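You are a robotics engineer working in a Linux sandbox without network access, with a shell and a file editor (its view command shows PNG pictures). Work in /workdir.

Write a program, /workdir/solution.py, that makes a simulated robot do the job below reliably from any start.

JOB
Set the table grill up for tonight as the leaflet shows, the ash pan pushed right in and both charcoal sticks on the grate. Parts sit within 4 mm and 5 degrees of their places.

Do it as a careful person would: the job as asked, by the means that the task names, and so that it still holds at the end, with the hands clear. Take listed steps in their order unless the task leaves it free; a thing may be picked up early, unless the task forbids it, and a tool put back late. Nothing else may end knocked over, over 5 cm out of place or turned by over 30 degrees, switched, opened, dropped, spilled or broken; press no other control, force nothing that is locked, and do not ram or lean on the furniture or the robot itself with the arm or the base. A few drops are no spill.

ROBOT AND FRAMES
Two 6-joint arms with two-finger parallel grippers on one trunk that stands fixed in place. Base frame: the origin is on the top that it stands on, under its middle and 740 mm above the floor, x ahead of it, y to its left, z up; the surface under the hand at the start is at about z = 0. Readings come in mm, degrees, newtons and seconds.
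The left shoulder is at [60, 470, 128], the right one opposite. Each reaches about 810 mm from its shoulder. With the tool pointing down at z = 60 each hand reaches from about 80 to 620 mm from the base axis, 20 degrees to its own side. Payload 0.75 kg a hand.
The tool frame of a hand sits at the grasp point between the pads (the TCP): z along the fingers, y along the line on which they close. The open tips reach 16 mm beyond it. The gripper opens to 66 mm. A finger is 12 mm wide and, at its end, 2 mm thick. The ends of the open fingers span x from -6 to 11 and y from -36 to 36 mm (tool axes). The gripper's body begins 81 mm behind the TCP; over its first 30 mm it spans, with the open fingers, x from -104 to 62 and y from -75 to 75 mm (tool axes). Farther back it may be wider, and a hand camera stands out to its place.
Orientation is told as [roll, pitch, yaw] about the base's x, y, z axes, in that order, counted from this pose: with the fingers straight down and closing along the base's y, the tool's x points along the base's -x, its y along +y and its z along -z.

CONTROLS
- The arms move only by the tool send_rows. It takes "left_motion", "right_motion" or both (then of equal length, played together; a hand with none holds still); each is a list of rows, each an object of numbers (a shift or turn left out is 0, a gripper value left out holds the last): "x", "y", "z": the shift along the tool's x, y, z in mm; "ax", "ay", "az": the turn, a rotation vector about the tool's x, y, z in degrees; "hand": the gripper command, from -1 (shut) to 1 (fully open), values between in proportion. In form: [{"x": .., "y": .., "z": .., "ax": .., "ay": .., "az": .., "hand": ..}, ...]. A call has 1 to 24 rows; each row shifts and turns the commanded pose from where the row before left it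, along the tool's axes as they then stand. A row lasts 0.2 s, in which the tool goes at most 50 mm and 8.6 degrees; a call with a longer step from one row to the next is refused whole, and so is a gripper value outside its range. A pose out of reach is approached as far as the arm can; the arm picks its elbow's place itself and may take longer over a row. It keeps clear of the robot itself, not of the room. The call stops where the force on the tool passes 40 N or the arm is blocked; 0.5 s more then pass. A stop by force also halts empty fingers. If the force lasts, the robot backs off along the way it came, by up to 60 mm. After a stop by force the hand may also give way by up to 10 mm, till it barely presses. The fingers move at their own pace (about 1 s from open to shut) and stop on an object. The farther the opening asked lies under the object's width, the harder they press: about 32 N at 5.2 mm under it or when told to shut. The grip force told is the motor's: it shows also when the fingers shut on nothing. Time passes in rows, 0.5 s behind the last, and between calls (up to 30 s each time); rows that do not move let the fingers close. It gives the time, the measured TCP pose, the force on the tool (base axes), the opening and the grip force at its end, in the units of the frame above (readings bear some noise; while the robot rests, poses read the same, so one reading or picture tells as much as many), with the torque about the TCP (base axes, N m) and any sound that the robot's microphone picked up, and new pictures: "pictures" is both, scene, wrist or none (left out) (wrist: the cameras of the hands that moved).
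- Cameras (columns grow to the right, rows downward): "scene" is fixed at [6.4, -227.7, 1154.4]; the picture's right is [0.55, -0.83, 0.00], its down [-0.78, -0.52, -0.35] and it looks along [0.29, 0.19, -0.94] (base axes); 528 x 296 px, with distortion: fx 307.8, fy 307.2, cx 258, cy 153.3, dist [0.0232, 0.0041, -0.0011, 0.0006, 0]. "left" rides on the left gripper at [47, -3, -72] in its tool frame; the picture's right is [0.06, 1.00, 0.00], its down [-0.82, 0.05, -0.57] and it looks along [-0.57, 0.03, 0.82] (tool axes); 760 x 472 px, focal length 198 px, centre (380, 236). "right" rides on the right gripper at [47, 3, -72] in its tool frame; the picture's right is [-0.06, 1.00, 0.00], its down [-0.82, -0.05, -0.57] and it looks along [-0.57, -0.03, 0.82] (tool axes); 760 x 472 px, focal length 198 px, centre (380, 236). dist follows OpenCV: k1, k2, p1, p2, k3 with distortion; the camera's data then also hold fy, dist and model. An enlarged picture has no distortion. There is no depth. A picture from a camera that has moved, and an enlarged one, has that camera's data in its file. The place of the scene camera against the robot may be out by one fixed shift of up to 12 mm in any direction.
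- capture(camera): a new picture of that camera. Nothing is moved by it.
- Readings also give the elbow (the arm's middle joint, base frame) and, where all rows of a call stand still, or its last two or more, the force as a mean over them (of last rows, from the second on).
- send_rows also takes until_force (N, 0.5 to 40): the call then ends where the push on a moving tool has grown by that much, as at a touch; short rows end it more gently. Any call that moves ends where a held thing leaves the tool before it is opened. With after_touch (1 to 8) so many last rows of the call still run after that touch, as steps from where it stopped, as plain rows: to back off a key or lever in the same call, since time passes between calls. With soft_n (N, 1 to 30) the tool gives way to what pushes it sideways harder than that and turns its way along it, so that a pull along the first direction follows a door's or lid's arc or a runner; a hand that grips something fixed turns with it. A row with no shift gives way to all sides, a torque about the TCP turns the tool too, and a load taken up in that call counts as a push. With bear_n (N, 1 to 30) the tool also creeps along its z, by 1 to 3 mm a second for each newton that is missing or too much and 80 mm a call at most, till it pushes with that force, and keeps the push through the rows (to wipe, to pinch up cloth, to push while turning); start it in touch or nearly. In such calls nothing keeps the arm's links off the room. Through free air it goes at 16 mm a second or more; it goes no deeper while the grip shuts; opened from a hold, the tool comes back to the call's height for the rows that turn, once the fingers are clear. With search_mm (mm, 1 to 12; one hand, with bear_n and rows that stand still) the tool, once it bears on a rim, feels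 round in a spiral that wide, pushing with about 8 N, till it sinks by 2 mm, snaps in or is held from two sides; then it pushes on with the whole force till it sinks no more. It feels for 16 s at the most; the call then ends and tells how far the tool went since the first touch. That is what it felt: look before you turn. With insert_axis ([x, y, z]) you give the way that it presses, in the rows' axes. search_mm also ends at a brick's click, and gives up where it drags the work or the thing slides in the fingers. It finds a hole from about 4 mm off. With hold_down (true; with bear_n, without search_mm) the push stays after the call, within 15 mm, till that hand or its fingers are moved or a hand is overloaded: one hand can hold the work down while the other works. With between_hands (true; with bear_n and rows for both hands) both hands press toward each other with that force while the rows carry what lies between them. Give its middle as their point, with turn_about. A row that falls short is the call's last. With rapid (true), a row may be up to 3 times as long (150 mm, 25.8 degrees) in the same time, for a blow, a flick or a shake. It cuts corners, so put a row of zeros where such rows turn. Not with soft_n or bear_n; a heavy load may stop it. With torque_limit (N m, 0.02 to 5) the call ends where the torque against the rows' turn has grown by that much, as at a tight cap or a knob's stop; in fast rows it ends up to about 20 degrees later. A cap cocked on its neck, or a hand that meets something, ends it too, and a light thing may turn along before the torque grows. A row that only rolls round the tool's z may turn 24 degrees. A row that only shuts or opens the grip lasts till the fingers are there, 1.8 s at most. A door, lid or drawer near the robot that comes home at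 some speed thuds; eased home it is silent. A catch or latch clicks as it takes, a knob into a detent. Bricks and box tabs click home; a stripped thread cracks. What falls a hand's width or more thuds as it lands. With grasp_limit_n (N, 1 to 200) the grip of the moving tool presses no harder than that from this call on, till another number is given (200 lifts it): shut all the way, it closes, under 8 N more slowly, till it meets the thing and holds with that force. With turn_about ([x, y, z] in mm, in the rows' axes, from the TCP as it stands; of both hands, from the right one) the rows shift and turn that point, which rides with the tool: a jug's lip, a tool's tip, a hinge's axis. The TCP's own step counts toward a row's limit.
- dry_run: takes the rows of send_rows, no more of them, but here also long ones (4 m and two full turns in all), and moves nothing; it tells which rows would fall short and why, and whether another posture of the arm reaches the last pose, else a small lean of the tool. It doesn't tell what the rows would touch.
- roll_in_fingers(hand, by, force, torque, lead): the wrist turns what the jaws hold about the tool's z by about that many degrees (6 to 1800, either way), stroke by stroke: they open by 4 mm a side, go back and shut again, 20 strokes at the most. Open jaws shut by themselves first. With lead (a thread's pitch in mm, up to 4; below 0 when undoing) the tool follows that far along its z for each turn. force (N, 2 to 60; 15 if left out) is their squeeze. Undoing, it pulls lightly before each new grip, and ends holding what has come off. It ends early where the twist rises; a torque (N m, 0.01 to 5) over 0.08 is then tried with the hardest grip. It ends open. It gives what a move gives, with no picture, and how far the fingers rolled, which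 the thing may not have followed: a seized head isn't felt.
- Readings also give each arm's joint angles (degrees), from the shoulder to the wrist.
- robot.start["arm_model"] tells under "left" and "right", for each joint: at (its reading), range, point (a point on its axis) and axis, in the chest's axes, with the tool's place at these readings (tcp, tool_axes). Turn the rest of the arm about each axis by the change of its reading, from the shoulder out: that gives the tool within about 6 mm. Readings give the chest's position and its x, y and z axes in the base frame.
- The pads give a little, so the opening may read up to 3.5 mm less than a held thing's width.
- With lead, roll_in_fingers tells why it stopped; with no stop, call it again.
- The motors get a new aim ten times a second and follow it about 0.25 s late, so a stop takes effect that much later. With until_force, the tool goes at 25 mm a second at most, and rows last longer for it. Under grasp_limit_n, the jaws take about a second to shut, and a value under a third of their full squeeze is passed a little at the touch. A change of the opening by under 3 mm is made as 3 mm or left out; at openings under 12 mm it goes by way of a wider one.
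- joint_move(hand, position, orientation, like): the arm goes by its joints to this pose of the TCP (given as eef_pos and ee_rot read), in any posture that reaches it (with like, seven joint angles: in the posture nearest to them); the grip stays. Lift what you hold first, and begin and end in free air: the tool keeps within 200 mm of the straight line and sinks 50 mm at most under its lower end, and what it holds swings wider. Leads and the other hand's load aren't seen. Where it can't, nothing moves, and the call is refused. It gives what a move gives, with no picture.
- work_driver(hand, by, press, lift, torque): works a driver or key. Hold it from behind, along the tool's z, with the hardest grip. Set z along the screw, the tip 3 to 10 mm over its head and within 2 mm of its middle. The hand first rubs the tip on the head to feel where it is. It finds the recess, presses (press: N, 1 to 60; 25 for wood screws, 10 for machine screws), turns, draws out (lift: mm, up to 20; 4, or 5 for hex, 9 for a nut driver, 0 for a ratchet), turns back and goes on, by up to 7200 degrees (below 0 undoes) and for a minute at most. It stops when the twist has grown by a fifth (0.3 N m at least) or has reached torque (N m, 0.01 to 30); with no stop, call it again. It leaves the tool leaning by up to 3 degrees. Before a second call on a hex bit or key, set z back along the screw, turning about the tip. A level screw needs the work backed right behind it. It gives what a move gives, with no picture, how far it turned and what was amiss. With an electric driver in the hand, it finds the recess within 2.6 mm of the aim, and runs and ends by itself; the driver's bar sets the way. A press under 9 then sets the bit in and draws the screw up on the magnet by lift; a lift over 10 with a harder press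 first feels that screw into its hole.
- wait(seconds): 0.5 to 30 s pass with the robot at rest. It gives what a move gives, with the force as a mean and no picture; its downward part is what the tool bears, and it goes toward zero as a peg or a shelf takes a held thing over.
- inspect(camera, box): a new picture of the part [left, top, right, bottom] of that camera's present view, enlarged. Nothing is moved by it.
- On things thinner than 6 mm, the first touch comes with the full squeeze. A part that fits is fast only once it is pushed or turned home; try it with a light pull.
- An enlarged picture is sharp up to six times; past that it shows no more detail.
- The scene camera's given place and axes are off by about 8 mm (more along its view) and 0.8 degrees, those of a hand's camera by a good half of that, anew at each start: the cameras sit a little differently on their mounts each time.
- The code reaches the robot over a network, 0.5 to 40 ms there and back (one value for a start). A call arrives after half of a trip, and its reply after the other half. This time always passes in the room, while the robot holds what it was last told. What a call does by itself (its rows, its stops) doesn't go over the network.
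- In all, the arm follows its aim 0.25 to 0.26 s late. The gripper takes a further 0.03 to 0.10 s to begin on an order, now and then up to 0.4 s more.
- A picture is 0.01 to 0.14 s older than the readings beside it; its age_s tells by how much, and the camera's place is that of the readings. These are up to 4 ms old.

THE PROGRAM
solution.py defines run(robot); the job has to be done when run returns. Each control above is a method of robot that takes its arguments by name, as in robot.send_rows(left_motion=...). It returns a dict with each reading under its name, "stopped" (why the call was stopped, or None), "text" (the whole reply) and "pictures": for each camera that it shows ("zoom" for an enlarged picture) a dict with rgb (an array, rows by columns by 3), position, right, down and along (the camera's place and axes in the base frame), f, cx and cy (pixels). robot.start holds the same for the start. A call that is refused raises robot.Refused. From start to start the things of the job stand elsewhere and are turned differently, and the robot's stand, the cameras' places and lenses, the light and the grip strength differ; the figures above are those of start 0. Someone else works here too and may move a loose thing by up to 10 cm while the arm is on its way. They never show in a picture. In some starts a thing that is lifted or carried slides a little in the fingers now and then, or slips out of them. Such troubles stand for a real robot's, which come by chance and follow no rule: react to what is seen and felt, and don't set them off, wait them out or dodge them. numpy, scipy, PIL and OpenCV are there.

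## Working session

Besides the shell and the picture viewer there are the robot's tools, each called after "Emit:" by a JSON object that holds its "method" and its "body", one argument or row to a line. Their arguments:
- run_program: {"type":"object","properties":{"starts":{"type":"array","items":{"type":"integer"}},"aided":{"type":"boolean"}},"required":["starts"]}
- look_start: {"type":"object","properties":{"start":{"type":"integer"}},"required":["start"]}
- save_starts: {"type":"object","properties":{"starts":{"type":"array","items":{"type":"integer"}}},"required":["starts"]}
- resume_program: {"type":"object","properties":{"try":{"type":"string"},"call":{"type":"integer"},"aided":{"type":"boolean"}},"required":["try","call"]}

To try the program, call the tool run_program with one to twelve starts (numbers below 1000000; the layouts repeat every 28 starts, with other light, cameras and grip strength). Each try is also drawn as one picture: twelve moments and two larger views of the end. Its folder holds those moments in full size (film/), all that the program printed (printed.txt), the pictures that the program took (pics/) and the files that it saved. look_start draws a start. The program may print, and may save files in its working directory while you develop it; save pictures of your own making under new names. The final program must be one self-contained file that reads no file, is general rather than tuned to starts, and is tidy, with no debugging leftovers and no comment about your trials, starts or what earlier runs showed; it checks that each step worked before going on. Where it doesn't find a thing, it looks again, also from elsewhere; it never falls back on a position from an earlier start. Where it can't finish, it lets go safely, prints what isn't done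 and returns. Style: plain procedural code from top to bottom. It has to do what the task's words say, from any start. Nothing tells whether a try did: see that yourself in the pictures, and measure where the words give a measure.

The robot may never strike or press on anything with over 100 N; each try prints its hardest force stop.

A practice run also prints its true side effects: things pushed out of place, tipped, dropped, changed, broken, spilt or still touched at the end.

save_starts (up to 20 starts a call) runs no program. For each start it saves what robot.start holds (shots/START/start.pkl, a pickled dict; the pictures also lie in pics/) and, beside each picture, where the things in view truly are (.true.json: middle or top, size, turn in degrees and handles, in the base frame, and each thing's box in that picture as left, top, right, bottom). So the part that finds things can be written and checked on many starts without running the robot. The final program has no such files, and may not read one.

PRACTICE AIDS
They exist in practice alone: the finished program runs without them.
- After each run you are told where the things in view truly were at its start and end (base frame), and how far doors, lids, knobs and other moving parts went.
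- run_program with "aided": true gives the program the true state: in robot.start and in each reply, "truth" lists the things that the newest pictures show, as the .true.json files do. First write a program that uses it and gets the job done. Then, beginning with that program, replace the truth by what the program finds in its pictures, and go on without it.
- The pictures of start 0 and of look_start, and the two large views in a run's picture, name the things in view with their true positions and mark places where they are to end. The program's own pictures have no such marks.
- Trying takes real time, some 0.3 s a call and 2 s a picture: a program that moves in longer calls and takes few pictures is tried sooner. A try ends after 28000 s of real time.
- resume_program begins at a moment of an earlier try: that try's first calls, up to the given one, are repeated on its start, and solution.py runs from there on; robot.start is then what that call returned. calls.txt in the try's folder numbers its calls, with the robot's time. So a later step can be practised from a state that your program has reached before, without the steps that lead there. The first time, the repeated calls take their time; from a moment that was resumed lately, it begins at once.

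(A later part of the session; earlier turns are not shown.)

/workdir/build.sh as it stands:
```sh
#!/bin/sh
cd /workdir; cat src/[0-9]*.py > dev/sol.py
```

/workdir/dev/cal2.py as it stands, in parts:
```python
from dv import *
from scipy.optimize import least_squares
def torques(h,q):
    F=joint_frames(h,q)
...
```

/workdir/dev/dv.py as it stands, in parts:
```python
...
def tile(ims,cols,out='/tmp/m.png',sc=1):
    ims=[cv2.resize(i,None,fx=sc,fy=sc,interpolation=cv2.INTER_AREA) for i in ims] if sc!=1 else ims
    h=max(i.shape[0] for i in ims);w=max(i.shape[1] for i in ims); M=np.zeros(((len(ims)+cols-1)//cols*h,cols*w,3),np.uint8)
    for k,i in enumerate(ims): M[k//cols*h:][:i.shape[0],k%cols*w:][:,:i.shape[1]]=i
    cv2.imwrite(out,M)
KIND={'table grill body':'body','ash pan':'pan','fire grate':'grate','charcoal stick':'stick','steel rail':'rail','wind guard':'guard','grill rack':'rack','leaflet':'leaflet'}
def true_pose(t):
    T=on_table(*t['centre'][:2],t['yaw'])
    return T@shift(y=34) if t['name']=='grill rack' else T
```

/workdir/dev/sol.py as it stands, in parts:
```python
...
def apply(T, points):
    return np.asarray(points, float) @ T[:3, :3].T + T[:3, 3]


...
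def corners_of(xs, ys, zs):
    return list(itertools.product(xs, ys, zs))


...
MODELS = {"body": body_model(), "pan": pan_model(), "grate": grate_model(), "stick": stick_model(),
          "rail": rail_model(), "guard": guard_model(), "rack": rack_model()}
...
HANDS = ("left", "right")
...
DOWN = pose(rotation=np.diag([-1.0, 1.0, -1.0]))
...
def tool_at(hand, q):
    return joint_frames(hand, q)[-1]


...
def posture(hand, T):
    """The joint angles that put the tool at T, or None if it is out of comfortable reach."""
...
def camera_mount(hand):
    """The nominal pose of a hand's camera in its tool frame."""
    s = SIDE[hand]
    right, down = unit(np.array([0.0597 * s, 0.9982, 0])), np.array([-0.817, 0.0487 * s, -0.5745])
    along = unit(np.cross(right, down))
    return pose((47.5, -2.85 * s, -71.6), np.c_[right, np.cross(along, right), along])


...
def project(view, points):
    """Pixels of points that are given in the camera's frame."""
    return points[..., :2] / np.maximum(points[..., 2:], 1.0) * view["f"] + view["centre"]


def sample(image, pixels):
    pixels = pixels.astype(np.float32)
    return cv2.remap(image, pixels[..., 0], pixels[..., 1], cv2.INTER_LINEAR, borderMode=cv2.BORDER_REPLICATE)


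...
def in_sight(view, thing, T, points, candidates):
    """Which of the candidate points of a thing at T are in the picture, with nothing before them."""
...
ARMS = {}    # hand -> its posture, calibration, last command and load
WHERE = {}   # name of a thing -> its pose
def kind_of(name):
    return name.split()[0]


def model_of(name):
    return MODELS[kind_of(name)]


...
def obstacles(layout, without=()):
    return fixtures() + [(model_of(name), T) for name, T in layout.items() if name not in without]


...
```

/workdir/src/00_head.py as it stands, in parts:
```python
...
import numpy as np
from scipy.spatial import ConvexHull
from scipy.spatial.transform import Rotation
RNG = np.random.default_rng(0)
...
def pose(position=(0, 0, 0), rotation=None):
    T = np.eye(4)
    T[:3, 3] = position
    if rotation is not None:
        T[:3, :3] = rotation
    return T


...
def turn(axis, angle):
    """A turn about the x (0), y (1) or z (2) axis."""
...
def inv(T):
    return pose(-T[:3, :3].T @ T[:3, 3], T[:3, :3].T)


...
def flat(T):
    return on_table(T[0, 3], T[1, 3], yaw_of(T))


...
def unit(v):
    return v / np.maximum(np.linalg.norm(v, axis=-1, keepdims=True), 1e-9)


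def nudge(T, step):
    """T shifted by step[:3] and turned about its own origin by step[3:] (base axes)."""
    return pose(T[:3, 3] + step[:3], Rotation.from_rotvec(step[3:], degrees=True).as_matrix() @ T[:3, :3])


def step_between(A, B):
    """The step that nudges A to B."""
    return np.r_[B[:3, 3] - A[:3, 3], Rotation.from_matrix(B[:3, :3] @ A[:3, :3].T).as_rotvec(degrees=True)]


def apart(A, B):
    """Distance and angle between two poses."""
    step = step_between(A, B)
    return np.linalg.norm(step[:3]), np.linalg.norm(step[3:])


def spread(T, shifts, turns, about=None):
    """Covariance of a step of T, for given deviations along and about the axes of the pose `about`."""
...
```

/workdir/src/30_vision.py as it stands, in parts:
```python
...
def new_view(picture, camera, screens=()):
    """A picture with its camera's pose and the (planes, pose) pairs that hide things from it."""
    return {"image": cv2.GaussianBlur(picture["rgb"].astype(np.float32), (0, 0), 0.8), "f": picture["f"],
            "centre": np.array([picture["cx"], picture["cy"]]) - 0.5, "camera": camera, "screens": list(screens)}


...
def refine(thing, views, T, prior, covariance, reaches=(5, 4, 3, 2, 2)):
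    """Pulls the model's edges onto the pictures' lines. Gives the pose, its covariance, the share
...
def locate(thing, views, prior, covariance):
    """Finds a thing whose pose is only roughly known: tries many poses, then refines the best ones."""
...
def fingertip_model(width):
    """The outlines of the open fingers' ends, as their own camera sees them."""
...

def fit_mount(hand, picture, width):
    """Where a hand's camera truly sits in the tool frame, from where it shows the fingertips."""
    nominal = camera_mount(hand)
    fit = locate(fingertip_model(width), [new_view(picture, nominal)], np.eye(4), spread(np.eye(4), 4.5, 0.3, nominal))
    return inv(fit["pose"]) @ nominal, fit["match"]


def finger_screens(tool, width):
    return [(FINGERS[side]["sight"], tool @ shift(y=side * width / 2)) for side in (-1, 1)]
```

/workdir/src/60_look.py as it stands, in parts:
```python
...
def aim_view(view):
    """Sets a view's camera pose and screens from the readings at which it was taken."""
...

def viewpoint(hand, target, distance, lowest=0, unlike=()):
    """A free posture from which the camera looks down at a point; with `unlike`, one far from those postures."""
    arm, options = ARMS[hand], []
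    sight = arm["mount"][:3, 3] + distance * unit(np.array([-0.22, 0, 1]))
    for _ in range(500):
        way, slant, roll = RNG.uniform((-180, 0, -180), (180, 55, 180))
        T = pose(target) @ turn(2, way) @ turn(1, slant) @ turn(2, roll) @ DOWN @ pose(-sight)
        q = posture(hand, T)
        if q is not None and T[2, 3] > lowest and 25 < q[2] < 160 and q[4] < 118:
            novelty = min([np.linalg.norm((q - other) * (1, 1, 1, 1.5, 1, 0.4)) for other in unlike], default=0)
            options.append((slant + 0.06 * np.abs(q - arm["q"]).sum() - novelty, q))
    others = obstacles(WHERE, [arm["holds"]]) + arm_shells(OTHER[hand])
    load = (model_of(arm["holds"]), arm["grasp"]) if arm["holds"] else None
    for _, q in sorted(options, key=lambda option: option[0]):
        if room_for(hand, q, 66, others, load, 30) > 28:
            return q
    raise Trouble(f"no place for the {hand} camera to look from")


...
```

Emit:
{"method": "run_program", "body": {
  "starts": [29,30,33,36,38,39,42,45,46,52],
  "aided": true
}}

```text
start 29: the program ran to its end; ended at 104 s after 40 calls; force stops 0; side effects: none; picture: runs/015_start29/film.png
truly, at the start (base frame, mm): table grill body middle [241.0, 20.0, 73.0], turned 122.0 degrees; ash pan middle [289.0, -291.0, 17.0], turned -87.0 degrees; fire grate middle [505.0, 283.0, 20.0], turned -89.0 degrees; charcoal stick middle [224.0, -182.0, 16.0], turned -82.0 degrees; steel rail middle [521.0, 30.0, 7.0], turned 149.0 degrees; charcoal stick middle [342.0, -461.0, 16.0], turned 118.0 degrees; steel rail middle [419.0, -244.0, 7.0], turned -102.0 degrees; wind guard middle [623.0, -246.0, 30.0], turned -119.0 degrees; grill rack middle [305.0, 361.0, 12.0], turned 151.0 degrees
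truly, at the end (base frame, mm): table grill body middle [241.0, 20.0, 73.0], turned 122.0 degrees; ash pan middle [289.0, -291.0, 17.0], turned -87.0 degrees; fire grate middle [505.0, 283.0, 20.0], turned -89.0 degrees; charcoal stick middle [224.0, -182.0, 16.0], turned -82.0 degrees; steel rail middle [521.0, 30.0, 7.0], turned 149.0 degrees; charcoal stick middle [342.0, -461.0, 16.0], turned 118.0 degrees; steel rail middle [419.0, -244.0, 7.0], turned -102.0 degrees; wind guard middle [623.0, -246.0, 30.0], turned -119.0 degrees; grill rack middle [305.0, 361.0, 12.0], turned 151.0 degrees

start 30: the program crashed; ended at 28 s after 12 calls; force stops 0; side effects: none; picture: runs/015_start30/film.png
truly, at the start (base frame, mm): table grill body middle [556.0, -102.0, 73.0], turned 30.0 degrees; ash pan middle [300.0, -395.0, 17.0], turned -98.0 degrees; fire grate middle [471.0, 225.0, 20.0], turned -85.0 degrees; charcoal stick middle [194.0, -217.0, 16.0], turned -89.0 degrees; steel rail middle [332.0, -77.0, 7.0], turned -99.0 degrees; charcoal stick middle [239.0, -608.0, 16.0], turned 66.0 degrees; steel rail middle [650.0, -376.0, 7.0], turned -130.0 degrees; wind guard middle [500.0, -408.0, 30.0], turned -88.0 degrees; grill rack middle [205.0, 206.0, 12.0], turned -58.0 degrees; leaflet middle [655.0, 257.0, 133.0], turned -92.0 degrees
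truly, at the end (base frame, mm): table grill body middle [556.0, -102.0, 73.0], turned 30.0 degrees; ash pan middle [300.0, -395.0, 17.0], turned -98.0 degrees; fire grate middle [471.0, 225.0, 20.0], turned -85.0 degrees; charcoal stick middle [194.0, -217.0, 16.0], turned -89.0 degrees; steel rail middle [332.0, -77.0, 7.0], turned -99.0 degrees; charcoal stick middle [239.0, -608.0, 16.0], turned 66.0 degrees; steel rail middle [650.0, -376.0, 7.0], turned -130.0 degrees; wind guard middle [500.0, -408.0, 30.0], turned -88.0 degrees; grill rack middle [205.0, 206.0, 12.0], turned -58.0 degrees
Traceback (most recent call last):
  File "solution.py", line 843, in run
    seen.append(viewpoint(h,b,350,300,seen)); travel(h,seen[-1]); shot(h,'body')
                ~~~~~~~~~^^^^^^^^^^^^^^^^^^
  File "solution.py", line 817, in viewpoint
    raise Trouble(f"no place for the {hand} camera to look from")
<run_path>.Trouble: no place for the left camera to look from

start 33: the program ran to its end; ended at 99 s after 40 calls; force stops 0; side effects: none; picture: runs/015_start33/film.png
truly, at the start (base frame, mm): table grill body middle [297.0, -35.0, 73.0], turned -28.0 degrees; ash pan middle [240.0, -341.0, 17.0], turned -87.0 degrees; fire grate middle [454.0, 255.0, 20.0], turned -86.0 degrees; charcoal stick middle [181.0, -207.0, 16.0], turned -68.0 degrees; steel rail middle [357.0, -375.0, 7.0], turned -92.0 degrees; charcoal stick middle [260.0, -477.0, 16.0], turned 48.0 degrees; steel rail middle [396.0, -368.0, 7.0], turned -93.0 degrees; wind guard middle [493.0, -325.0, 30.0], turned -102.0 degrees; grill rack middle [210.0, 252.0, 12.0], turned -70.0 degrees
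truly, at the end (base frame, mm): table grill body middle [297.0, -35.0, 73.0], turned -28.0 degrees; ash pan middle [240.0, -341.0, 17.0], turned -87.0 degrees; fire grate middle [454.0, 255.0, 20.0], turned -86.0 degrees; charcoal stick middle [181.0, -207.0, 16.0], turned -68.0 degrees; steel rail middle [357.0, -375.0, 7.0], turned -92.0 degrees; charcoal stick middle [260.0, -477.0, 16.0], turned 48.0 degrees; steel rail middle [396.0, -368.0, 7.0], turned -93.0 degrees; wind guard middle [493.0, -325.0, 30.0], turned -102.0 degrees; grill rack middle [210.0, 252.0, 12.0], turned -70.0 degrees

start 36: the program ran to its end; ended at 97 s after 38 calls; force stops 0; side effects: none; picture: runs/015_start36/film.png
truly, at the start (base frame, mm): table grill body middle [409.0, 6.0, 73.0], turned 117.0 degrees; ash pan middle [-35.0, -232.0, 17.0], turned 19.0 degrees; fire grate middle [412.0, 292.0, 20.0], turned -90.0 degrees; charcoal stick middle [153.0, -139.0, 16.0], turned -116.0 degrees; steel rail middle [259.0, -159.0, 7.0], turned -88.0 degrees; charcoal stick middle [223.0, -444.0, 16.0], turned 102.0 degrees; steel rail middle [367.0, -281.0, 7.0], turned -96.0 degrees; wind guard middle [466.0, -292.0, 30.0], turned -80.0 degrees; grill rack middle [240.0, 276.0, 12.0], turned 179.0 degrees; leaflet middle [576.0, 396.0, 133.0], turned -90.0 degrees
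truly, at the end (base frame, mm): table grill body middle [409.0, 6.0, 73.0], turned 117.0 degrees; ash pan middle [-35.0, -232.0, 17.0], turned 19.0 degrees; fire grate middle [412.0, 292.0, 20.0], turned -90.0 degrees; charcoal stick middle [153.0, -139.0, 16.0], turned -116.0 degrees; steel rail middle [259.0, -159.0, 7.0], turned -88.0 degrees; charcoal stick middle [223.0, -444.0, 16.0], turned 102.0 degrees; steel rail middle [367.0, -281.0, 7.0], turned -96.0 degrees; wind guard middle [466.0, -292.0, 30.0], turned -80.0 degrees; grill rack middle [240.0, 276.0, 12.0], turned 179.0 degrees; leaflet middle [576.0, 396.0, 133.0], turned -90.0 degrees

start 38: the program ran to its end; ended at 109 s after 41 calls; force stops 0; side effects: none; picture: runs/015_start38/film.png
truly, at the start (base frame, mm): table grill body middle [344.0, 89.0, 73.0], turned -86.0 degrees; ash pan middle [190.0, -228.0, 17.0], turned -89.0 degrees; fire grate middle [352.0, 437.0, 20.0], turned 168.0 degrees; charcoal stick middle [163.0, -32.0, 16.0], turned -78.0 degrees; steel rail middle [304.0, -214.0, 7.0], turned -83.0 degrees; charcoal stick middle [62.0, -121.0, 16.0], turned 15.0 degrees; steel rail middle [416.0, -175.0, 7.0], turned -92.0 degrees; wind guard middle [532.0, -113.0, 30.0], turned -75.0 degrees; grill rack middle [114.0, 206.0, 12.0], turned -83.0 degrees; leaflet middle [579.0, 480.0, 133.0], turned -90.0 degrees
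truly, at the end (base frame, mm): table grill body middle [344.0, 89.0, 73.0], turned -86.0 degrees; ash pan middle [190.0, -228.0, 17.0], turned -89.0 degrees; fire grate middle [352.0, 437.0, 20.0], turned 168.0 degrees; charcoal stick middle [163.0, -32.0, 16.0], turned -78.0 degrees; steel rail middle [304.0, -214.0, 7.0], turned -83.0 degrees; charcoal stick middle [62.0, -121.0, 16.0], turned 15.0 degrees; steel rail middle [416.0, -175.0, 7.0], turned -92.0 degrees; wind guard middle [532.0, -113.0, 30.0], turned -75.0 degrees; grill rack middle [114.0, 206.0, 12.0], turned -83.0 degrees; leaflet middle [579.0, 480.0, 133.0], turned -90.0 degrees

start 39: the program ran to its end; ended at 103 s after 40 calls; force stops 0; side effects: none; picture: runs/015_start39/film.png
truly, at the start (base frame, mm): table grill body middle [389.0, -17.0, 73.0], turned 179.0 degrees; ash pan middle [247.0, -336.0, 17.0], turned -99.0 degrees; fire grate middle [495.0, 236.0, 20.0], turned -87.0 degrees; charcoal stick middle [437.0, -267.0, 16.0], turned 5.0 degrees; steel rail middle [162.0, -141.0, 7.0], turned 127.0 degrees; charcoal stick middle [404.0, -374.0, 16.0], turned -13.0 degrees; steel rail middle [281.0, -549.0, 7.0], turned -162.0 degrees; wind guard middle [576.0, -327.0, 30.0], turned -105.0 degrees; grill rack middle [229.0, 258.0, 12.0], turned 9.0 degrees; leaflet middle [679.0, 280.0, 133.0], turned -90.0 degrees
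truly, at the end (base frame, mm): table grill body middle [389.0, -17.0, 73.0], turned 179.0 degrees; ash pan middle [247.0, -336.0, 17.0], turned -99.0 degrees; fire grate middle [495.0, 236.0, 20.0], turned -87.0 degrees; charcoal stick middle [437.0, -267.0, 16.0], turned 5.0 degrees; steel rail middle [162.0, -141.0, 7.0], turned 127.0 degrees; charcoal stick middle [404.0, -374.0, 16.0], turned -13.0 degrees; steel rail middle [281.0, -549.0, 7.0], turned -162.0 degrees; wind guard middle [576.0, -327.0, 30.0], turned -105.0 degrees; grill rack middle [229.0, 258.0, 12.0], turned 9.0 degrees

start 42: the program crashed; ended at 85 s after 35 calls; force stops 0; side effects: none; picture: runs/015_start42/film.png
truly, at the start (base frame, mm): table grill body middle [385.0, 172.0, 73.0], turned -91.0 degrees; ash pan middle [213.0, -144.0, 17.0], turned -92.0 degrees; fire grate middle [355.0, 471.0, 20.0], turned -103.0 degrees; charcoal stick middle [236.0, 15.0, 16.0], turned -77.0 degrees; steel rail middle [336.0, -152.0, 7.0], turned -96.0 degrees; charcoal stick middle [170.0, -320.0, 16.0], turned 33.0 degrees; steel rail middle [612.0, 99.0, 7.0], turned -146.0 degrees; wind guard middle [421.0, -122.0, 30.0], turned -91.0 degrees; grill rack middle [142.0, 210.0, 12.0], turned -5.0 degrees; leaflet middle [616.0, 566.0, 133.0], turned -92.0 degrees
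truly, at the end (base frame, mm): table grill body middle [385.0, 172.0, 73.0], turned -91.0 degrees; ash pan middle [213.0, -144.0, 17.0], turned -92.0 degrees; fire grate middle [355.0, 471.0, 20.0], turned -103.0 degrees; charcoal stick middle [236.0, 15.0, 16.0], turned -77.0 degrees; steel rail middle [336.0, -152.0, 7.0], turned -96.0 degrees; charcoal stick middle [170.0, -320.0, 16.0], turned 33.0 degrees; steel rail middle [612.0, 99.0, 7.0], turned -146.0 degrees; wind guard middle [421.0, -122.0, 30.0], turned -91.0 degrees; grill rack middle [142.0, 210.0, 12.0], turned -5.0 degrees; leaflet middle [616.0, 566.0, 133.0], turned -92.0 degrees
Traceback (most recent call last):
  File "solution.py", line 843, in run
    seen.append(viewpoint(h,b,350,300,seen)); travel(h,seen[-1]); shot(h,'body')
                ~~~~~~~~~^^^^^^^^^^^^^^^^^^
  File "solution.py", line 817, in viewpoint
    raise Trouble(f"no place for the {hand} camera to look from")
<run_path>.Trouble: no place for the right camera to look from

start 45: the program crashed; ended at 65 s after 29 calls; force stops 0; side effects: none; picture: runs/015_start45/film.png
truly, at the start (base frame, mm): table grill body middle [603.0, 203.0, 73.0], turned -154.0 degrees; ash pan middle [222.0, -98.0, 17.0], turned -77.0 degrees; fire grate middle [457.0, 484.0, 20.0], turned -69.0 degrees; charcoal stick middle [253.0, 16.0, 16.0], turned -87.0 degrees; steel rail middle [374.0, 196.0, 7.0], turned -98.0 degrees; charcoal stick middle [432.0, -264.0, 16.0], turned -117.0 degrees; steel rail middle [466.0, -52.0, 7.0], turned -86.0 degrees; wind guard middle [590.0, -95.0, 30.0], turned -88.0 degrees; grill rack middle [172.0, 180.0, 12.0], turned -81.0 degrees
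truly, at the end (base frame, mm): table grill body middle [603.0, 203.0, 73.0], turned -154.0 degrees; ash pan middle [222.0, -98.0, 17.0], turned -77.0 degrees; fire grate middle [457.0, 484.0, 20.0], turned -69.0 degrees; charcoal stick middle [253.0, 16.0, 16.0], turned -87.0 degrees; steel rail middle [374.0, 196.0, 7.0], turned -98.0 degrees; charcoal stick middle [432.0, -264.0, 16.0], turned -117.0 degrees; steel rail middle [466.0, -52.0, 7.0], turned -86.0 degrees; wind guard middle [590.0, -95.0, 30.0], turned -88.0 degrees; grill rack middle [172.0, 180.0, 12.0], turned -81.0 degrees
Traceback (most recent call last):
  File "solution.py", line 843, in run
    seen.append(viewpoint(h,b,350,300,seen)); travel(h,seen[-1]); shot(h,'body')
                ~~~~~~~~~^^^^^^^^^^^^^^^^^^
  File "solution.py", line 817, in viewpoint
    raise Trouble(f"no place for the {hand} camera to look from")
<run_path>.Trouble: no place for the right camera to look from

start 46: the program crashed; ended at 73 s after 30 calls; force stops 0; side effects: none; picture: runs/015_start46/film.png
truly, at the start (base frame, mm): table grill body middle [429.0, 213.0, 73.0], turned 146.0 degrees; ash pan middle [288.0, -119.0, 17.0], turned -92.0 degrees; fire grate middle [482.0, 482.0, 20.0], turned -78.0 degrees; charcoal stick middle [155.0, 155.0, 16.0], turned -95.0 degrees; steel rail middle [403.0, -125.0, 7.0], turned -88.0 degrees; charcoal stick middle [104.0, -219.0, 16.0], turned 171.0 degrees; steel rail middle [491.0, -196.0, 7.0], turned 91.0 degrees; wind guard middle [586.0, -83.0, 30.0], turned -74.0 degrees; grill rack middle [272.0, 537.0, 12.0], turned -116.0 degrees
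truly, at the end (base frame, mm): table grill body middle [429.0, 213.0, 73.0], turned 146.0 degrees; ash pan middle [288.0, -119.0, 17.0], turned -92.0 degrees; fire grate middle [482.0, 482.0, 20.0], turned -78.0 degrees; charcoal stick middle [155.0, 155.0, 16.0], turned -95.0 degrees; steel rail middle [403.0, -125.0, 7.0], turned -88.0 degrees; charcoal stick middle [104.0, -219.0, 16.0], turned 171.0 degrees; steel rail middle [491.0, -196.0, 7.0], turned 91.0 degrees; wind guard middle [586.0, -83.0, 30.0], turned -74.0 degrees; grill rack middle [272.0, 537.0, 12.0], turned -116.0 degrees
Traceback (most recent call last):
  File "solution.py", line 843, in run
    seen.append(viewpoint(h,b,350,300,seen)); travel(h,seen[-1]); shot(h,'body')
                ~~~~~~~~~^^^^^^^^^^^^^^^^^^
  File "solution.py", line 817, in viewpoint
    raise Trouble(f"no place for the {hand} camera to look from")
<run_path>.Trouble: no place for the right camera to look from

start 52: the program ran to its end; ended at 105 s after 40 calls; force stops 0; side effects: none; picture: runs/015_start52/film.png
truly, at the start (base frame, mm): table grill body middle [222.0, -29.0, 73.0], turned 98.0 degrees; ash pan middle [275.0, -391.0, 17.0], turned -96.0 degrees; fire grate middle [510.0, 152.0, 20.0], turned -92.0 degrees; charcoal stick middle [295.0, -221.0, 16.0], turned -95.0 degrees; steel rail middle [244.0, -608.0, 7.0], turned -169.0 degrees; charcoal stick middle [469.0, -518.0, 16.0], turned -132.0 degrees; steel rail middle [648.0, -301.0, 7.0], turned 120.0 degrees; wind guard middle [469.0, -304.0, 30.0], turned -76.0 degrees; grill rack middle [205.0, 277.0, 12.0], turned -142.0 degrees; leaflet middle [679.0, 280.0, 133.0], turned -90.0 degrees
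truly, at the end (base frame, mm): table grill body middle [222.0, -29.0, 73.0], turned 98.0 degrees; ash pan middle [275.0, -391.0, 17.0], turned -96.0 degrees; fire grate middle [510.0, 152.0, 20.0], turned -92.0 degrees; charcoal stick middle [295.0, -221.0, 16.0], turned -95.0 degrees; steel rail middle [244.0, -608.0, 7.0], turned -169.0 degrees; charcoal stick middle [469.0, -518.0, 16.0], turned -132.0 degrees; steel rail middle [648.0, -301.0, 7.0], turned 120.0 degrees; wind guard middle [469.0, -304.0, 30.0], turned -76.0 degrees; grill rack middle [205.0, 277.0, 12.0], turned -142.0 degrees
```

```bash
cd /workdir && python3 - <<'E'
s=open('src/60_look.py').read()
a=s.index('def viewpoint'); b=s.index('    others = obstacles(WHERE, [arm["holds"]])')
s=s[:a]+'''def viewpoint(hand, target, distance, lowest=0, unlike=()):
    """A free posture from which the camera looks down at a point; with `unlike`, one far from those postures."""
    arm, options = ARMS[hand], []
    for _ in range(1200):
        way, slant, roll, farther = RNG.uniform((-180, 0, -180, 0), (180, 65, 180, 1))
        sight = arm["mount"][:3, 3] + distance * (1 + 1.2 * farther ** 3) * unit(np.array([-0.22, 0, 1]))
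        T = pose(target) @ turn(2, way) @ turn(1, slant) @ turn(2, roll) @ DOWN @ pose(-sight)
        q = posture(hand, T)
        if q is not None and T[2, 3] > lowest and 25 < q[2] < 160 and q[4] < 118:
            novelty = min([np.linalg.norm((q - other) * (1, 1, 1, 1.5, 1, 0.4)) for other in unlike], default=0)
            options.append((slant + 150 * farther ** 3 + 0.06 * np.abs(q - arm["q"]).sum() - novelty, q))
'''+s[b:]
s+='''def calibrate(sightings):
    """Finds each joint's fixed error, and each camera's small one, from (view, name, fit) of things on the table."""
    names = sorted({name for _, name, _ in sightings})
    mounts = {hand: ARMS[hand]["fitted mount"] for hand in HANDS}
    expected = np.array([1.5, 0.8, 0.8, 3, 2, 3, 0.8, 0.8, 1.5, 0.3, 0.3, 0.3])
    floor = np.diag([0.6, 0.6, 0.6, 0.15, 0.15, 0.15]) ** 2
    seen = [(view, names.index(name), inv(view["camera"]) @ fit["pose"], np.linalg.inv(np.linalg.cholesky(4 * fit["covariance"] + floor)))
            for view, name, fit in sightings]

    def unpack(x):
        errors = dict(zip(HANDS, x[:24].reshape(2, 12) * expected))
        return ({hand: (errors[hand][:6], mounts[hand] @ nudge(np.eye(4), errors[hand][6:])) for hand in HANDS},
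                [flat(nudge(WHERE[name], (dx, dy, 0, 0, 0, dyaw))) for name, (dx, dy, dyaw) in zip(names, x[24:].reshape(-1, 3))])

    def misses(x, scale):
        arms, places = unpack(x)
        cameras = {id(view): tool_at(hand, view["read"][hand] + arms[hand][0]) @ arms[hand][1]
                   for view in {id(s[0]): s[0] for s in seen}.values() for hand in [view["hand"]]}
        found = np.array([weight @ step_between(cameras[id(view)] @ relative, places[k]) for view, k, relative, weight in seen])
        size = (found ** 2).sum(1, keepdims=True) / scale ** 2 + 1e-9
        return np.r_[(found * np.sqrt(np.log1p(size) / size)).ravel(), x[:24]]

    x = np.zeros(24 + 3 * len(names))
    for scale in (15, 3):
        x = least_squares(misses, x, args=(scale,), max_nfev=12, ftol=1e-3).x
    arms, places = unpack(x)
    for hand in HANDS:
        ARMS[hand]["offsets"], ARMS[hand]["mount"] = arms[hand]
        ARMS[hand]["q"] = ARMS[hand]["read"] + ARMS[hand]["offsets"]
    WHERE.update(zip(names, places))


'''
open('src/60_look.py','w').write(s)
s=open('src/00_head.py').read()
s=s.replace("from scipy.spatial import ConvexHull","from scipy.optimize import least_squares\nfrom scipy.spatial import ConvexHull")
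open('src/00_head.py','w').write(s)
s=open('src/30_vision.py').read()
a=s.index('def fit_mount'); b=s.index('def finger_screens')
s=s[:a]+'''def fit_mount(hand, views):
    """Where a hand's camera truly sits in the tool frame, from where its pictures show the open fingers' tips."""
    nominal = camera_mount(hand)
    fit = locate(fingertip_model(views[0]["width"]), [dict(view, camera=nominal, screens=[]) for view in views],
                 np.eye(4), spread(np.eye(4), 4.5, 0.3, nominal))
    return inv(fit["pose"]) @ nominal


'''+s[b:]
open('src/30_vision.py','w').write(s)
E
./build.sh; cd dev; cat >> dv.py <<'E'
def load_survey(run):
    truth,V=pickle.load(open(f'/workdir/runs/{run}/survey.pkl','rb'))
    WHERE.clear()
    for h in HANDS: ARMS[h]=dict(offsets=np.zeros(6),mount=camera_mount(h),holds=None,read=V[0]['read'][h],width=66)
    views=[]
    for v in V:
        w=new_view(unpack(v['picture']),None); w.update(hand=v['hand'],read=v['read'],width=v['width'],tag=v.get('tag')); views.append(w)
    for h in HANDS: ARMS[h]['mount']=ARMS[h]['fitted mount']=fit_mount(h,[v for v in views if v['hand']==h][:4])
    for v in views: aim_view(v)
    T={}
    for t in truth:
        k=KIND[t['name']]; P=true_pose(t)
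        if any(kind_of(n)==k and apart(P,Q)[0]<8 for n,Q in T.items()): continue
        T[k if k not in('stick','rail') else k+' %d'%(1+sum(kind_of(n)==k for n in T))]=P
    return T,views
E
cat > sv1.py <<'E'
from dv import *
import glob,os
out={}
for run in [p.split('/')[-2] for p in sorted(glob.glob('../runs/*/survey.pkl'))]:
    T,views=load_survey(run); WHERE['body']=T['body']; t0=time.time()
    for sh,tu in ((6,2.5),(2,.6)):
        S=[]
        for v in views:
            f=locate(MODELS['body'],[v],WHERE['body'],spread(WHERE['body'],sh,tu,v['camera']))
            if f['match']>.6 and f['count']>120: S.append((v,'body',f))
        calibrate(S)
        for v in views: aim_view(v)
        print(run,len(S),np.array([f['match'] for _,_,f in S]),step_between(T['body'],WHERE['body']),'%.1f'%(time.time()-t0))
    for h in HANDS: print('   ',ARMS[h]['offsets'],step_between(camera_mount(h),ARMS[h]['mount']))
    for n,P in T.items():
        if n in('leaflet',): continue
        vs=[dict(v,screens=v['screens']+([(MODELS['body']['planes'],WHERE['body'])] if n!='body' else [])) for v in views]
        f=refine(model_of(n),vs,P,P,spread(P,(4,4,.1),(.05,.05,2)))
        print('     %s %.2f'%(n,f['match']),step_between(P,f['pose'])[[0,1,5]].round(1),end='')
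    print()
    out[run]=(T,dict(WHERE),{h:dict(ARMS[h]) for h in HANDS})
pickle.dump(out,open('sv1.pkl','wb'))
E
python3 sv1.py
```

```text
014_start28 12 [0.86 0.91 0.89 0.92 0.89 0.9  0.92 0.88 0.9  0.93 0.92 0.91] [2.97 1.7  0.   0.   0.   0.29] 2.5
014_start28 12 [0.86 0.91 0.89 0.92 0.89 0.9  0.91 0.87 0.9  0.92 0.92 0.91] [2.83 1.74 0.   0.   0.   0.29] 4.5
    [ 0.3   0.1  -0.03 -2.31 -0.18 -0.55] [-0.19 -0.27 -2.46  0.27 -0.17 -0.12]
    [ 1.14  0.31 -0.53 -1.98 -1.73 -4.9 ] [-2.61  4.35  4.76 -0.09 -0.17  0.35]
     body 0.89 [2.8 1.7 0.3]     pan 0.77 [ 5.4 -1.8  0.9]     grate 0.65 [-4.4  1.7  0.2]     stick 1 0.80 [5.1 2.3 0.6]     rail 1 0.79 [4.9 3.3 0.4]     stick 2 0.79 [ 8.7  0.5 -0.1]     rail 2 0.84 [5.1 3.6 1. ]     guard 0.79 [6.9 3.6 1.1]     rack 0.86 [-0.4  2.7  0.2]
015_start29 12 [0.9  0.88 0.86 0.88 0.84 0.95 0.91 0.92 0.94 0.97 0.94 0.93] [-2.2  -1.25  0.    0.    0.    0.17] 2.5
015_start29 12 [0.89 0.88 0.87 0.87 0.84 0.94 0.9  0.92 0.94 0.96 0.93 0.93] [-2.39 -1.24  0.    0.    0.    0.18] 4.4
    [ 0.28  0.19 -0.29 -1.16  1.34 -0.82] [  1.46  -5.78 -10.95   0.28   0.06   0.3 ]
    [ 1.6   0.32 -0.16 -3.93  0.07  0.9 ] [-3.79 -2.45  2.31  0.07 -0.29 -0.09]
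     body 0.86 [-2.4 -1.3  0.2]     pan 0.72 [ 1.2 -2.1  0.1]     grate 0.67 [-2.6 -0.5  0.6]     stick 1 0.84 [-1.6 -1.5 -0. ]     rail 1 0.79 [-3.  -0.2  0.4]     stick 2 0.56 [-0.9  0.9  0.4]     rail 2 0.74 [-1.8 -0.9  0.4]     guard 0.70 [-2.6  0.1 -0.1]     rack 0.69 [-2.4 -0.1  0.3]
015_start33 14 [0.92 0.93 0.94 0.93 0.89 0.88 0.91 0.91 0.91 0.9  0.86 0.87 0.89 0.88] [-6.17  0.78  0.    0.    0.   -0.55] 3.0
015_start33 14 [0.91 0.93 0.93 0.93 0.89 0.88 0.91 0.91 0.91 0.89 0.86 0.87 0.89 0.88] [-6.35  0.8   0.    0.    0.   -0.56] 5.4
    [ 0.48 -0.03  0.41 -0.47  0.35 -1.89] [-3.12  0.58  6.97  0.48  0.04 -0.42]
    [-1.47  0.    0.13  3.85  2.14 -4.08] [-2.18 -2.84  2.87  0.17 -0.63  0.08]
     body 0.86 [-6.4  0.7 -0.6]     pan 0.62 [-3.5 -0.3 -1.3]     grate 0.83 [-5.5 -0.5 -0.5]     stick 1 0.68 [-3.1  3.1  0.3]     rail 1 0.87 [-7.8 -0.7 -0. ]     stick 2 0.73 [-8.3 -2.2 -0.1]     rail 2 0.79 [-8.3 -0.6  0.4]     guard 0.82 [-8.4 -0.9 -0.1]     rack 0.69 [ 0.1 -0.6 -0.8]
015_start36 14 [0.87 0.91 0.93 0.93 0.9  0.84 0.91 0.95 0.94 0.93 0.93 0.95 0.92 0.96] [-5.85  1.03  0.    0.    0.    0.32] 3.1
015_start36 14 [0.87 0.91 0.93 0.93 0.91 0.84 0.91 0.95 0.94 0.93 0.93 0.95 0.92 0.96] [-5.93  1.04  0.    0.    0.    0.32] 5.6
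    [-0.64  0.19 -0.24  1.03  2.81  0.02] [-0.76  2.04  3.55  0.13 -0.09  0.03]
    [ 0.2  -0.07  0.13  0.15  0.82 -1.3 ] [-2.7  -3.94  3.93  0.23  0.02  0.03]
     body 0.91 [-6.   1.1  0.3]     pan 0.79 [-5.3 -0.7  0.6]     grate 0.66 [0.  0.8 0.3]     stick 1 0.87 [-5.6 -1.3  0.2]     rail 1 0.56 [-1.3 -0.3  0. ]     stick 2 0.73 [-3.9 -0.8  1.2]     rail 2 0.86 [-4.9  0.4  0.3]     guard 0.80 [-4.7  0.7  0.1]     rack 0.78 [0.5 0.1 0.4]
015_start38 14 [0.93 0.91 0.9  0.85 0.9  0.9  0.9  0.91 0.94 0.72 0.89 0.94 0.89 0.92] [-3.7   1.02  0.    0.    0.   -0.11] 3.0
015_start38 14 [0.93 0.91 0.9  0.84 0.9  0.9  0.9  0.9  0.92 0.94 0.85 0.94 0.88 0.92] [-3.92  0.87  0.    0.    0.   -0.14] 5.2
    [ 0.27 -0.14  0.1  -0.82  1.05 -2.8 ] [ 3.8   2.91 -6.93 -0.1   0.15 -0.35]
    [ 0.08 -0.26  0.13 -0.37  0.99  3.43] [-4.81  4.93 -1.76  0.18  0.09 -0.04]
     body 0.88 [-3.9  0.9 -0.2]     pan 0.77 [-2.3 -0.5  0. ]     grate 0.71 [ 3.5 -0.3 -0.3]     stick 1 0.84 [-3.9  0.1 -0. ]     rail 1 0.86 [-3.7  0.3 -0.4]     stick 2 0.83 [-3.5 -0.1  0.9]     rail 2 0.85 [-3.5  0.2  0.2]     guard 0.78 [-3.7 -0.1 -0.2]     rack 0.78 [ 0.9  1.6 -0.2]
015_start39 14 [0.92 0.93 0.95 0.93 0.93 0.86 0.92 0.94 0.94 0.94 0.95 0.91 0.93 0.92] [-2.31 -2.3   0.    0.    0.    0.09] 3.1
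015_start39 14 [0.93 0.93 0.94 0.93 0.93 0.85 0.92 0.94 0.94 0.94 0.95 0.91 0.93 0.92] [-2.28 -2.3   0.    0.    0.    0.09] 5.6
    [-0.83 -0.46  0.41  3.04 -0.37 -0.67] [ 1.9   0.96  5.17 -0.21  0.23 -0.04]
    [-0.8  -0.19 -0.02  1.3   1.86 -3.06] [ 4.23  1.39  1.25  0.34  0.01 -0.26]
     body 0.91 [-2.4 -2.3  0.1]     pan 0.80 [-3.1 -2.7 -1. ]     grate 0.82 [-1.5 -2.5  0.3]     stick 1 0.75 [-3.8 -2.9 -0.7]     rail 1 0.87 [-3.3 -0.9 -0.2]     stick 2 0.84 [-4.  -2.3 -0.6]     rail 2 0.84 [-5.8 -3.3  0.2]     guard 0.82 [-2.9 -4.  -0.8]     rack 0.82 [-1.2 -2.5 -0.4]
015_start52 11 [0.89 0.89 0.9  0.82 0.91 0.83 0.9  0.9  0.93 0.89 0.91] [2.62 0.83 0.   0.   0.   0.05] 2.4
015_start52 11 [0.89 0.88 0.9  0.82 0.91 0.82 0.9  0.9  0.93 0.88 0.91] [2.82 0.78 0.   0.   0.   0.05] 4.3
    [-0.5  -0.03 -0.56 -0.09  0.67  3.17] [ 3.11 -1.19  0.51  0.07  0.39 -0.44]
    [ 0.67 -0.01 -0.4  -0.83 -1.25 -0.31] [-6.38  2.23  6.6   0.16  0.06  0.28]
     body 0.88 [2.8 0.8 0.1]     pan 0.77 [7.6 0.2 0.2]     grate 0.63 [3.2 1.9 0.7]     stick 1 0.80 [4.5 1.7 0.3]     rail 1 0.84 [7.6 1.2 0.1]     stick 2 0.72 [ 8.3  1.6 -0.6]     rail 2 0.46 [ 0.1 -0.9 -0.2]     guard 0.78 [5.4 3.2 0.3]     rack 0.83 [1.1 2.  0.9]
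```

```bash
cd /workdir/dev; cat >> dv.py <<'E'
def calibrated(run):
    T,views=load_survey(run); _,W,A=pickle.load(open('/workdir/dev/sv1.pkl','rb'))[run]
    WHERE.update(W); ARMS.update(A)
    for v in views: aim_view(v)
    return T,views
E
cat > sv2.py <<'E'
from dv import *
import matplotlib; 
E
cat > sv2.py <<'E'
from dv import *
R=pickle.load(open('sv1.pkl','rb')); D={}
for run in R:
    T,views=calibrated(run)
    for n,P in T.items():
        if n=='leaflet': continue
        vs=[dict(v,screens=v['screens']+([(MODELS['body']['planes'],WHERE['body'])] if n!='body' else [])) for v in views]
        T[n]=locate(model_of(n),vs[:7:2]+vs[7::2],P,spread(P,(4,4,.1),(.05,.05,2)))['pose']
    for v in views:
        g=np.c_[RNG.uniform((100,-600),(560,480),(3000,2)),np.zeros(3000)]
        ok=in_sight(v,MODELS['body'],T['body'],apply(inv(T['body']),g),np.ones(3000,bool))
        px=lambda p:sample(v['image'],project(v,apply(inv(v['camera']),p))[None])[0]
        if ok.sum()<100: continue
        c=px(g[ok]); wood=np.median(c,0); D.setdefault('table',[]).append(np.log((c+4)/(wood+4))[:150]); D.setdefault('w',[]).append(wood[None])
        for n,P in T.items():
            if n=='leaflet': continue
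            m=model_of(n); F=m['faces']; eye=apply(inv(P),v['camera'][:3,3])
            if np.linalg.norm(eye)>600: continue
            vv=dict(v,screens=v['screens']+([(MODELS['body']['planes'],T['body'])] if n!='body' else []))
            s=in_sight(vv,m,P,F[:,:3],(unit(eye-F[:,:3])*F[:,3:6]).sum(1)>.5)
            for st in set(F[s,6]):
                D.setdefault(f'{kind_of(n)} {int(st)}',[]).append(np.log((px(apply(P,F[s&(F[:,6]==st),:3]))+4)/(wood+4)))
print(np.percentile(np.vstack(D.pop('w')),[2,50,98],axis=0))
for k in sorted(D):
    x=np.vstack(D[k]); f=np.c_[x.mean(1),x[:,0]-x[:,1],x[:,2]-x[:,1]]
    print('%-9s'%k,'lum',np.percentile(f[:,0],[3,15,50,85,97]),'r-g',np.percentile(f[:,1],[3,15,50,85,97]),'b-g',np.percentile(f[:,2],[3,15,50,85,97]))
E
python3 sv2.py
```

```text
[[140.73 116.27  73.24]
 [163.77 134.84  90.08]
 [189.92 162.39 118.2 ]]
body 0    lum [-0.77 -0.37  0.01  0.39  0.47] r-g [-0.21 -0.14 -0.07  0.02  0.08] b-g [-0.08 -0.01  0.1   0.2   0.25]
body 1    lum [-1.55 -1.38 -1.12 -0.43 -0.16] r-g [-0.29 -0.25 -0.15 -0.04  0.02] b-g [0.01 0.12 0.25 0.4  0.48]
body 5    lum [0.1  0.15 0.22 0.33 0.36] r-g [-0.32 -0.3  -0.27 -0.23 -0.22] b-g [0.35 0.4  0.43 0.44 0.45]
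grate 1   lum [-1.63 -1.25 -0.91 -0.73 -0.52] r-g [-0.34 -0.27 -0.18 -0.06  0.02] b-g [0.12 0.23 0.36 0.43 0.47]
guard 2   lum [-1.48 -1.24 -0.99 -0.64 -0.34] r-g [0.22 0.42 0.75 0.85 0.92] b-g [-0.17 -0.07  0.03  0.12  0.22]
guard 3   lum [-1.19 -0.87 -0.59 -0.38 -0.28] r-g [-0.08 -0.01  0.08  0.22  0.37] b-g [-0.06  0.07  0.16  0.26  0.31]
pan 1     lum [-1.79 -1.45 -0.87 -0.6  -0.37] r-g [-0.27 -0.2  -0.11  0.08  0.22] b-g [-0.06  0.09  0.28  0.41  0.47]
pan 2     lum [-0.96 -0.78 -0.5  -0.25 -0.01] r-g [0.01 0.14 0.27 0.41 0.53] b-g [0.07 0.16 0.26 0.36 0.41]
pan 3     lum [-0.48 -0.19  0.11  0.46  0.65] r-g [-0.36 -0.26 -0.19 -0.12  0.02] b-g [0.11 0.27 0.35 0.41 0.49]
rack 3    lum [-0.11  0.04  0.23  0.4   0.53] r-g [-0.35 -0.3  -0.2  -0.14 -0.1 ] b-g [0.25 0.31 0.37 0.43 0.47]
rack 4    lum [-0.39 -0.12  0.06  0.2   0.28] r-g [-0.07 -0.02  0.03  0.07  0.11] b-g [-0.13 -0.07 -0.01  0.06  0.12]
rail 3    lum [-0.39 -0.02  0.14  0.36  0.58] r-g [-0.28 -0.23 -0.17 -0.09  0.04] b-g [0.04 0.24 0.34 0.39 0.42]
stick 1   lum [-1.37 -1.12 -0.85 -0.61 -0.34] r-g [-0.32 -0.24 -0.18 -0.07  0.02] b-g [0.08 0.21 0.36 0.42 0.47]
table     lum [-1.06 -0.35  0.01  0.16  0.32] r-g [-0.28 -0.14 -0.    0.05  0.13] b-g [-0.09 -0.04  0.02  0.28  0.42]
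```

```bash
cd /workdir/dev; cat > lf.py <<'E'
from dv import *
ims=[]
for run,ks in (('015_start36',(0,1,3,8)),('015_start52',(0,1,3,8))):
    T,views=calibrated(run); L=T['leaflet']
    for k in ks:
        v=views[k]; im=np.clip(v['image'],0,255).astype('u1')[:,:,::-1].copy()
        P=np.array(corners_of((-210,210),(-96.5,96.5),(0,265)))
        def seg(a,b,c):
            p=apply(inv(v['camera'])@L,np.linspace(a,b,40))
            for u in project(v,p[p[:,2]>10]):
                if abs(u).max()<2000: cv2.circle(im,(int(u[0]),int(u[1])),1,c,-1)
        q=[(-210,-96.5,0),(210,-96.5,0),(210,80,265),(-210,80,265)]
        for i in range(4): seg(q[i],q[i-1],(0,0,255))
        for s in(-210,210): seg((s,-96.5,0),(s,96.5,0),(255,0,0))
        ims.append(im[:330])
tile(ims,2)
E
python3 lf.py
```

```text
(no output)
```

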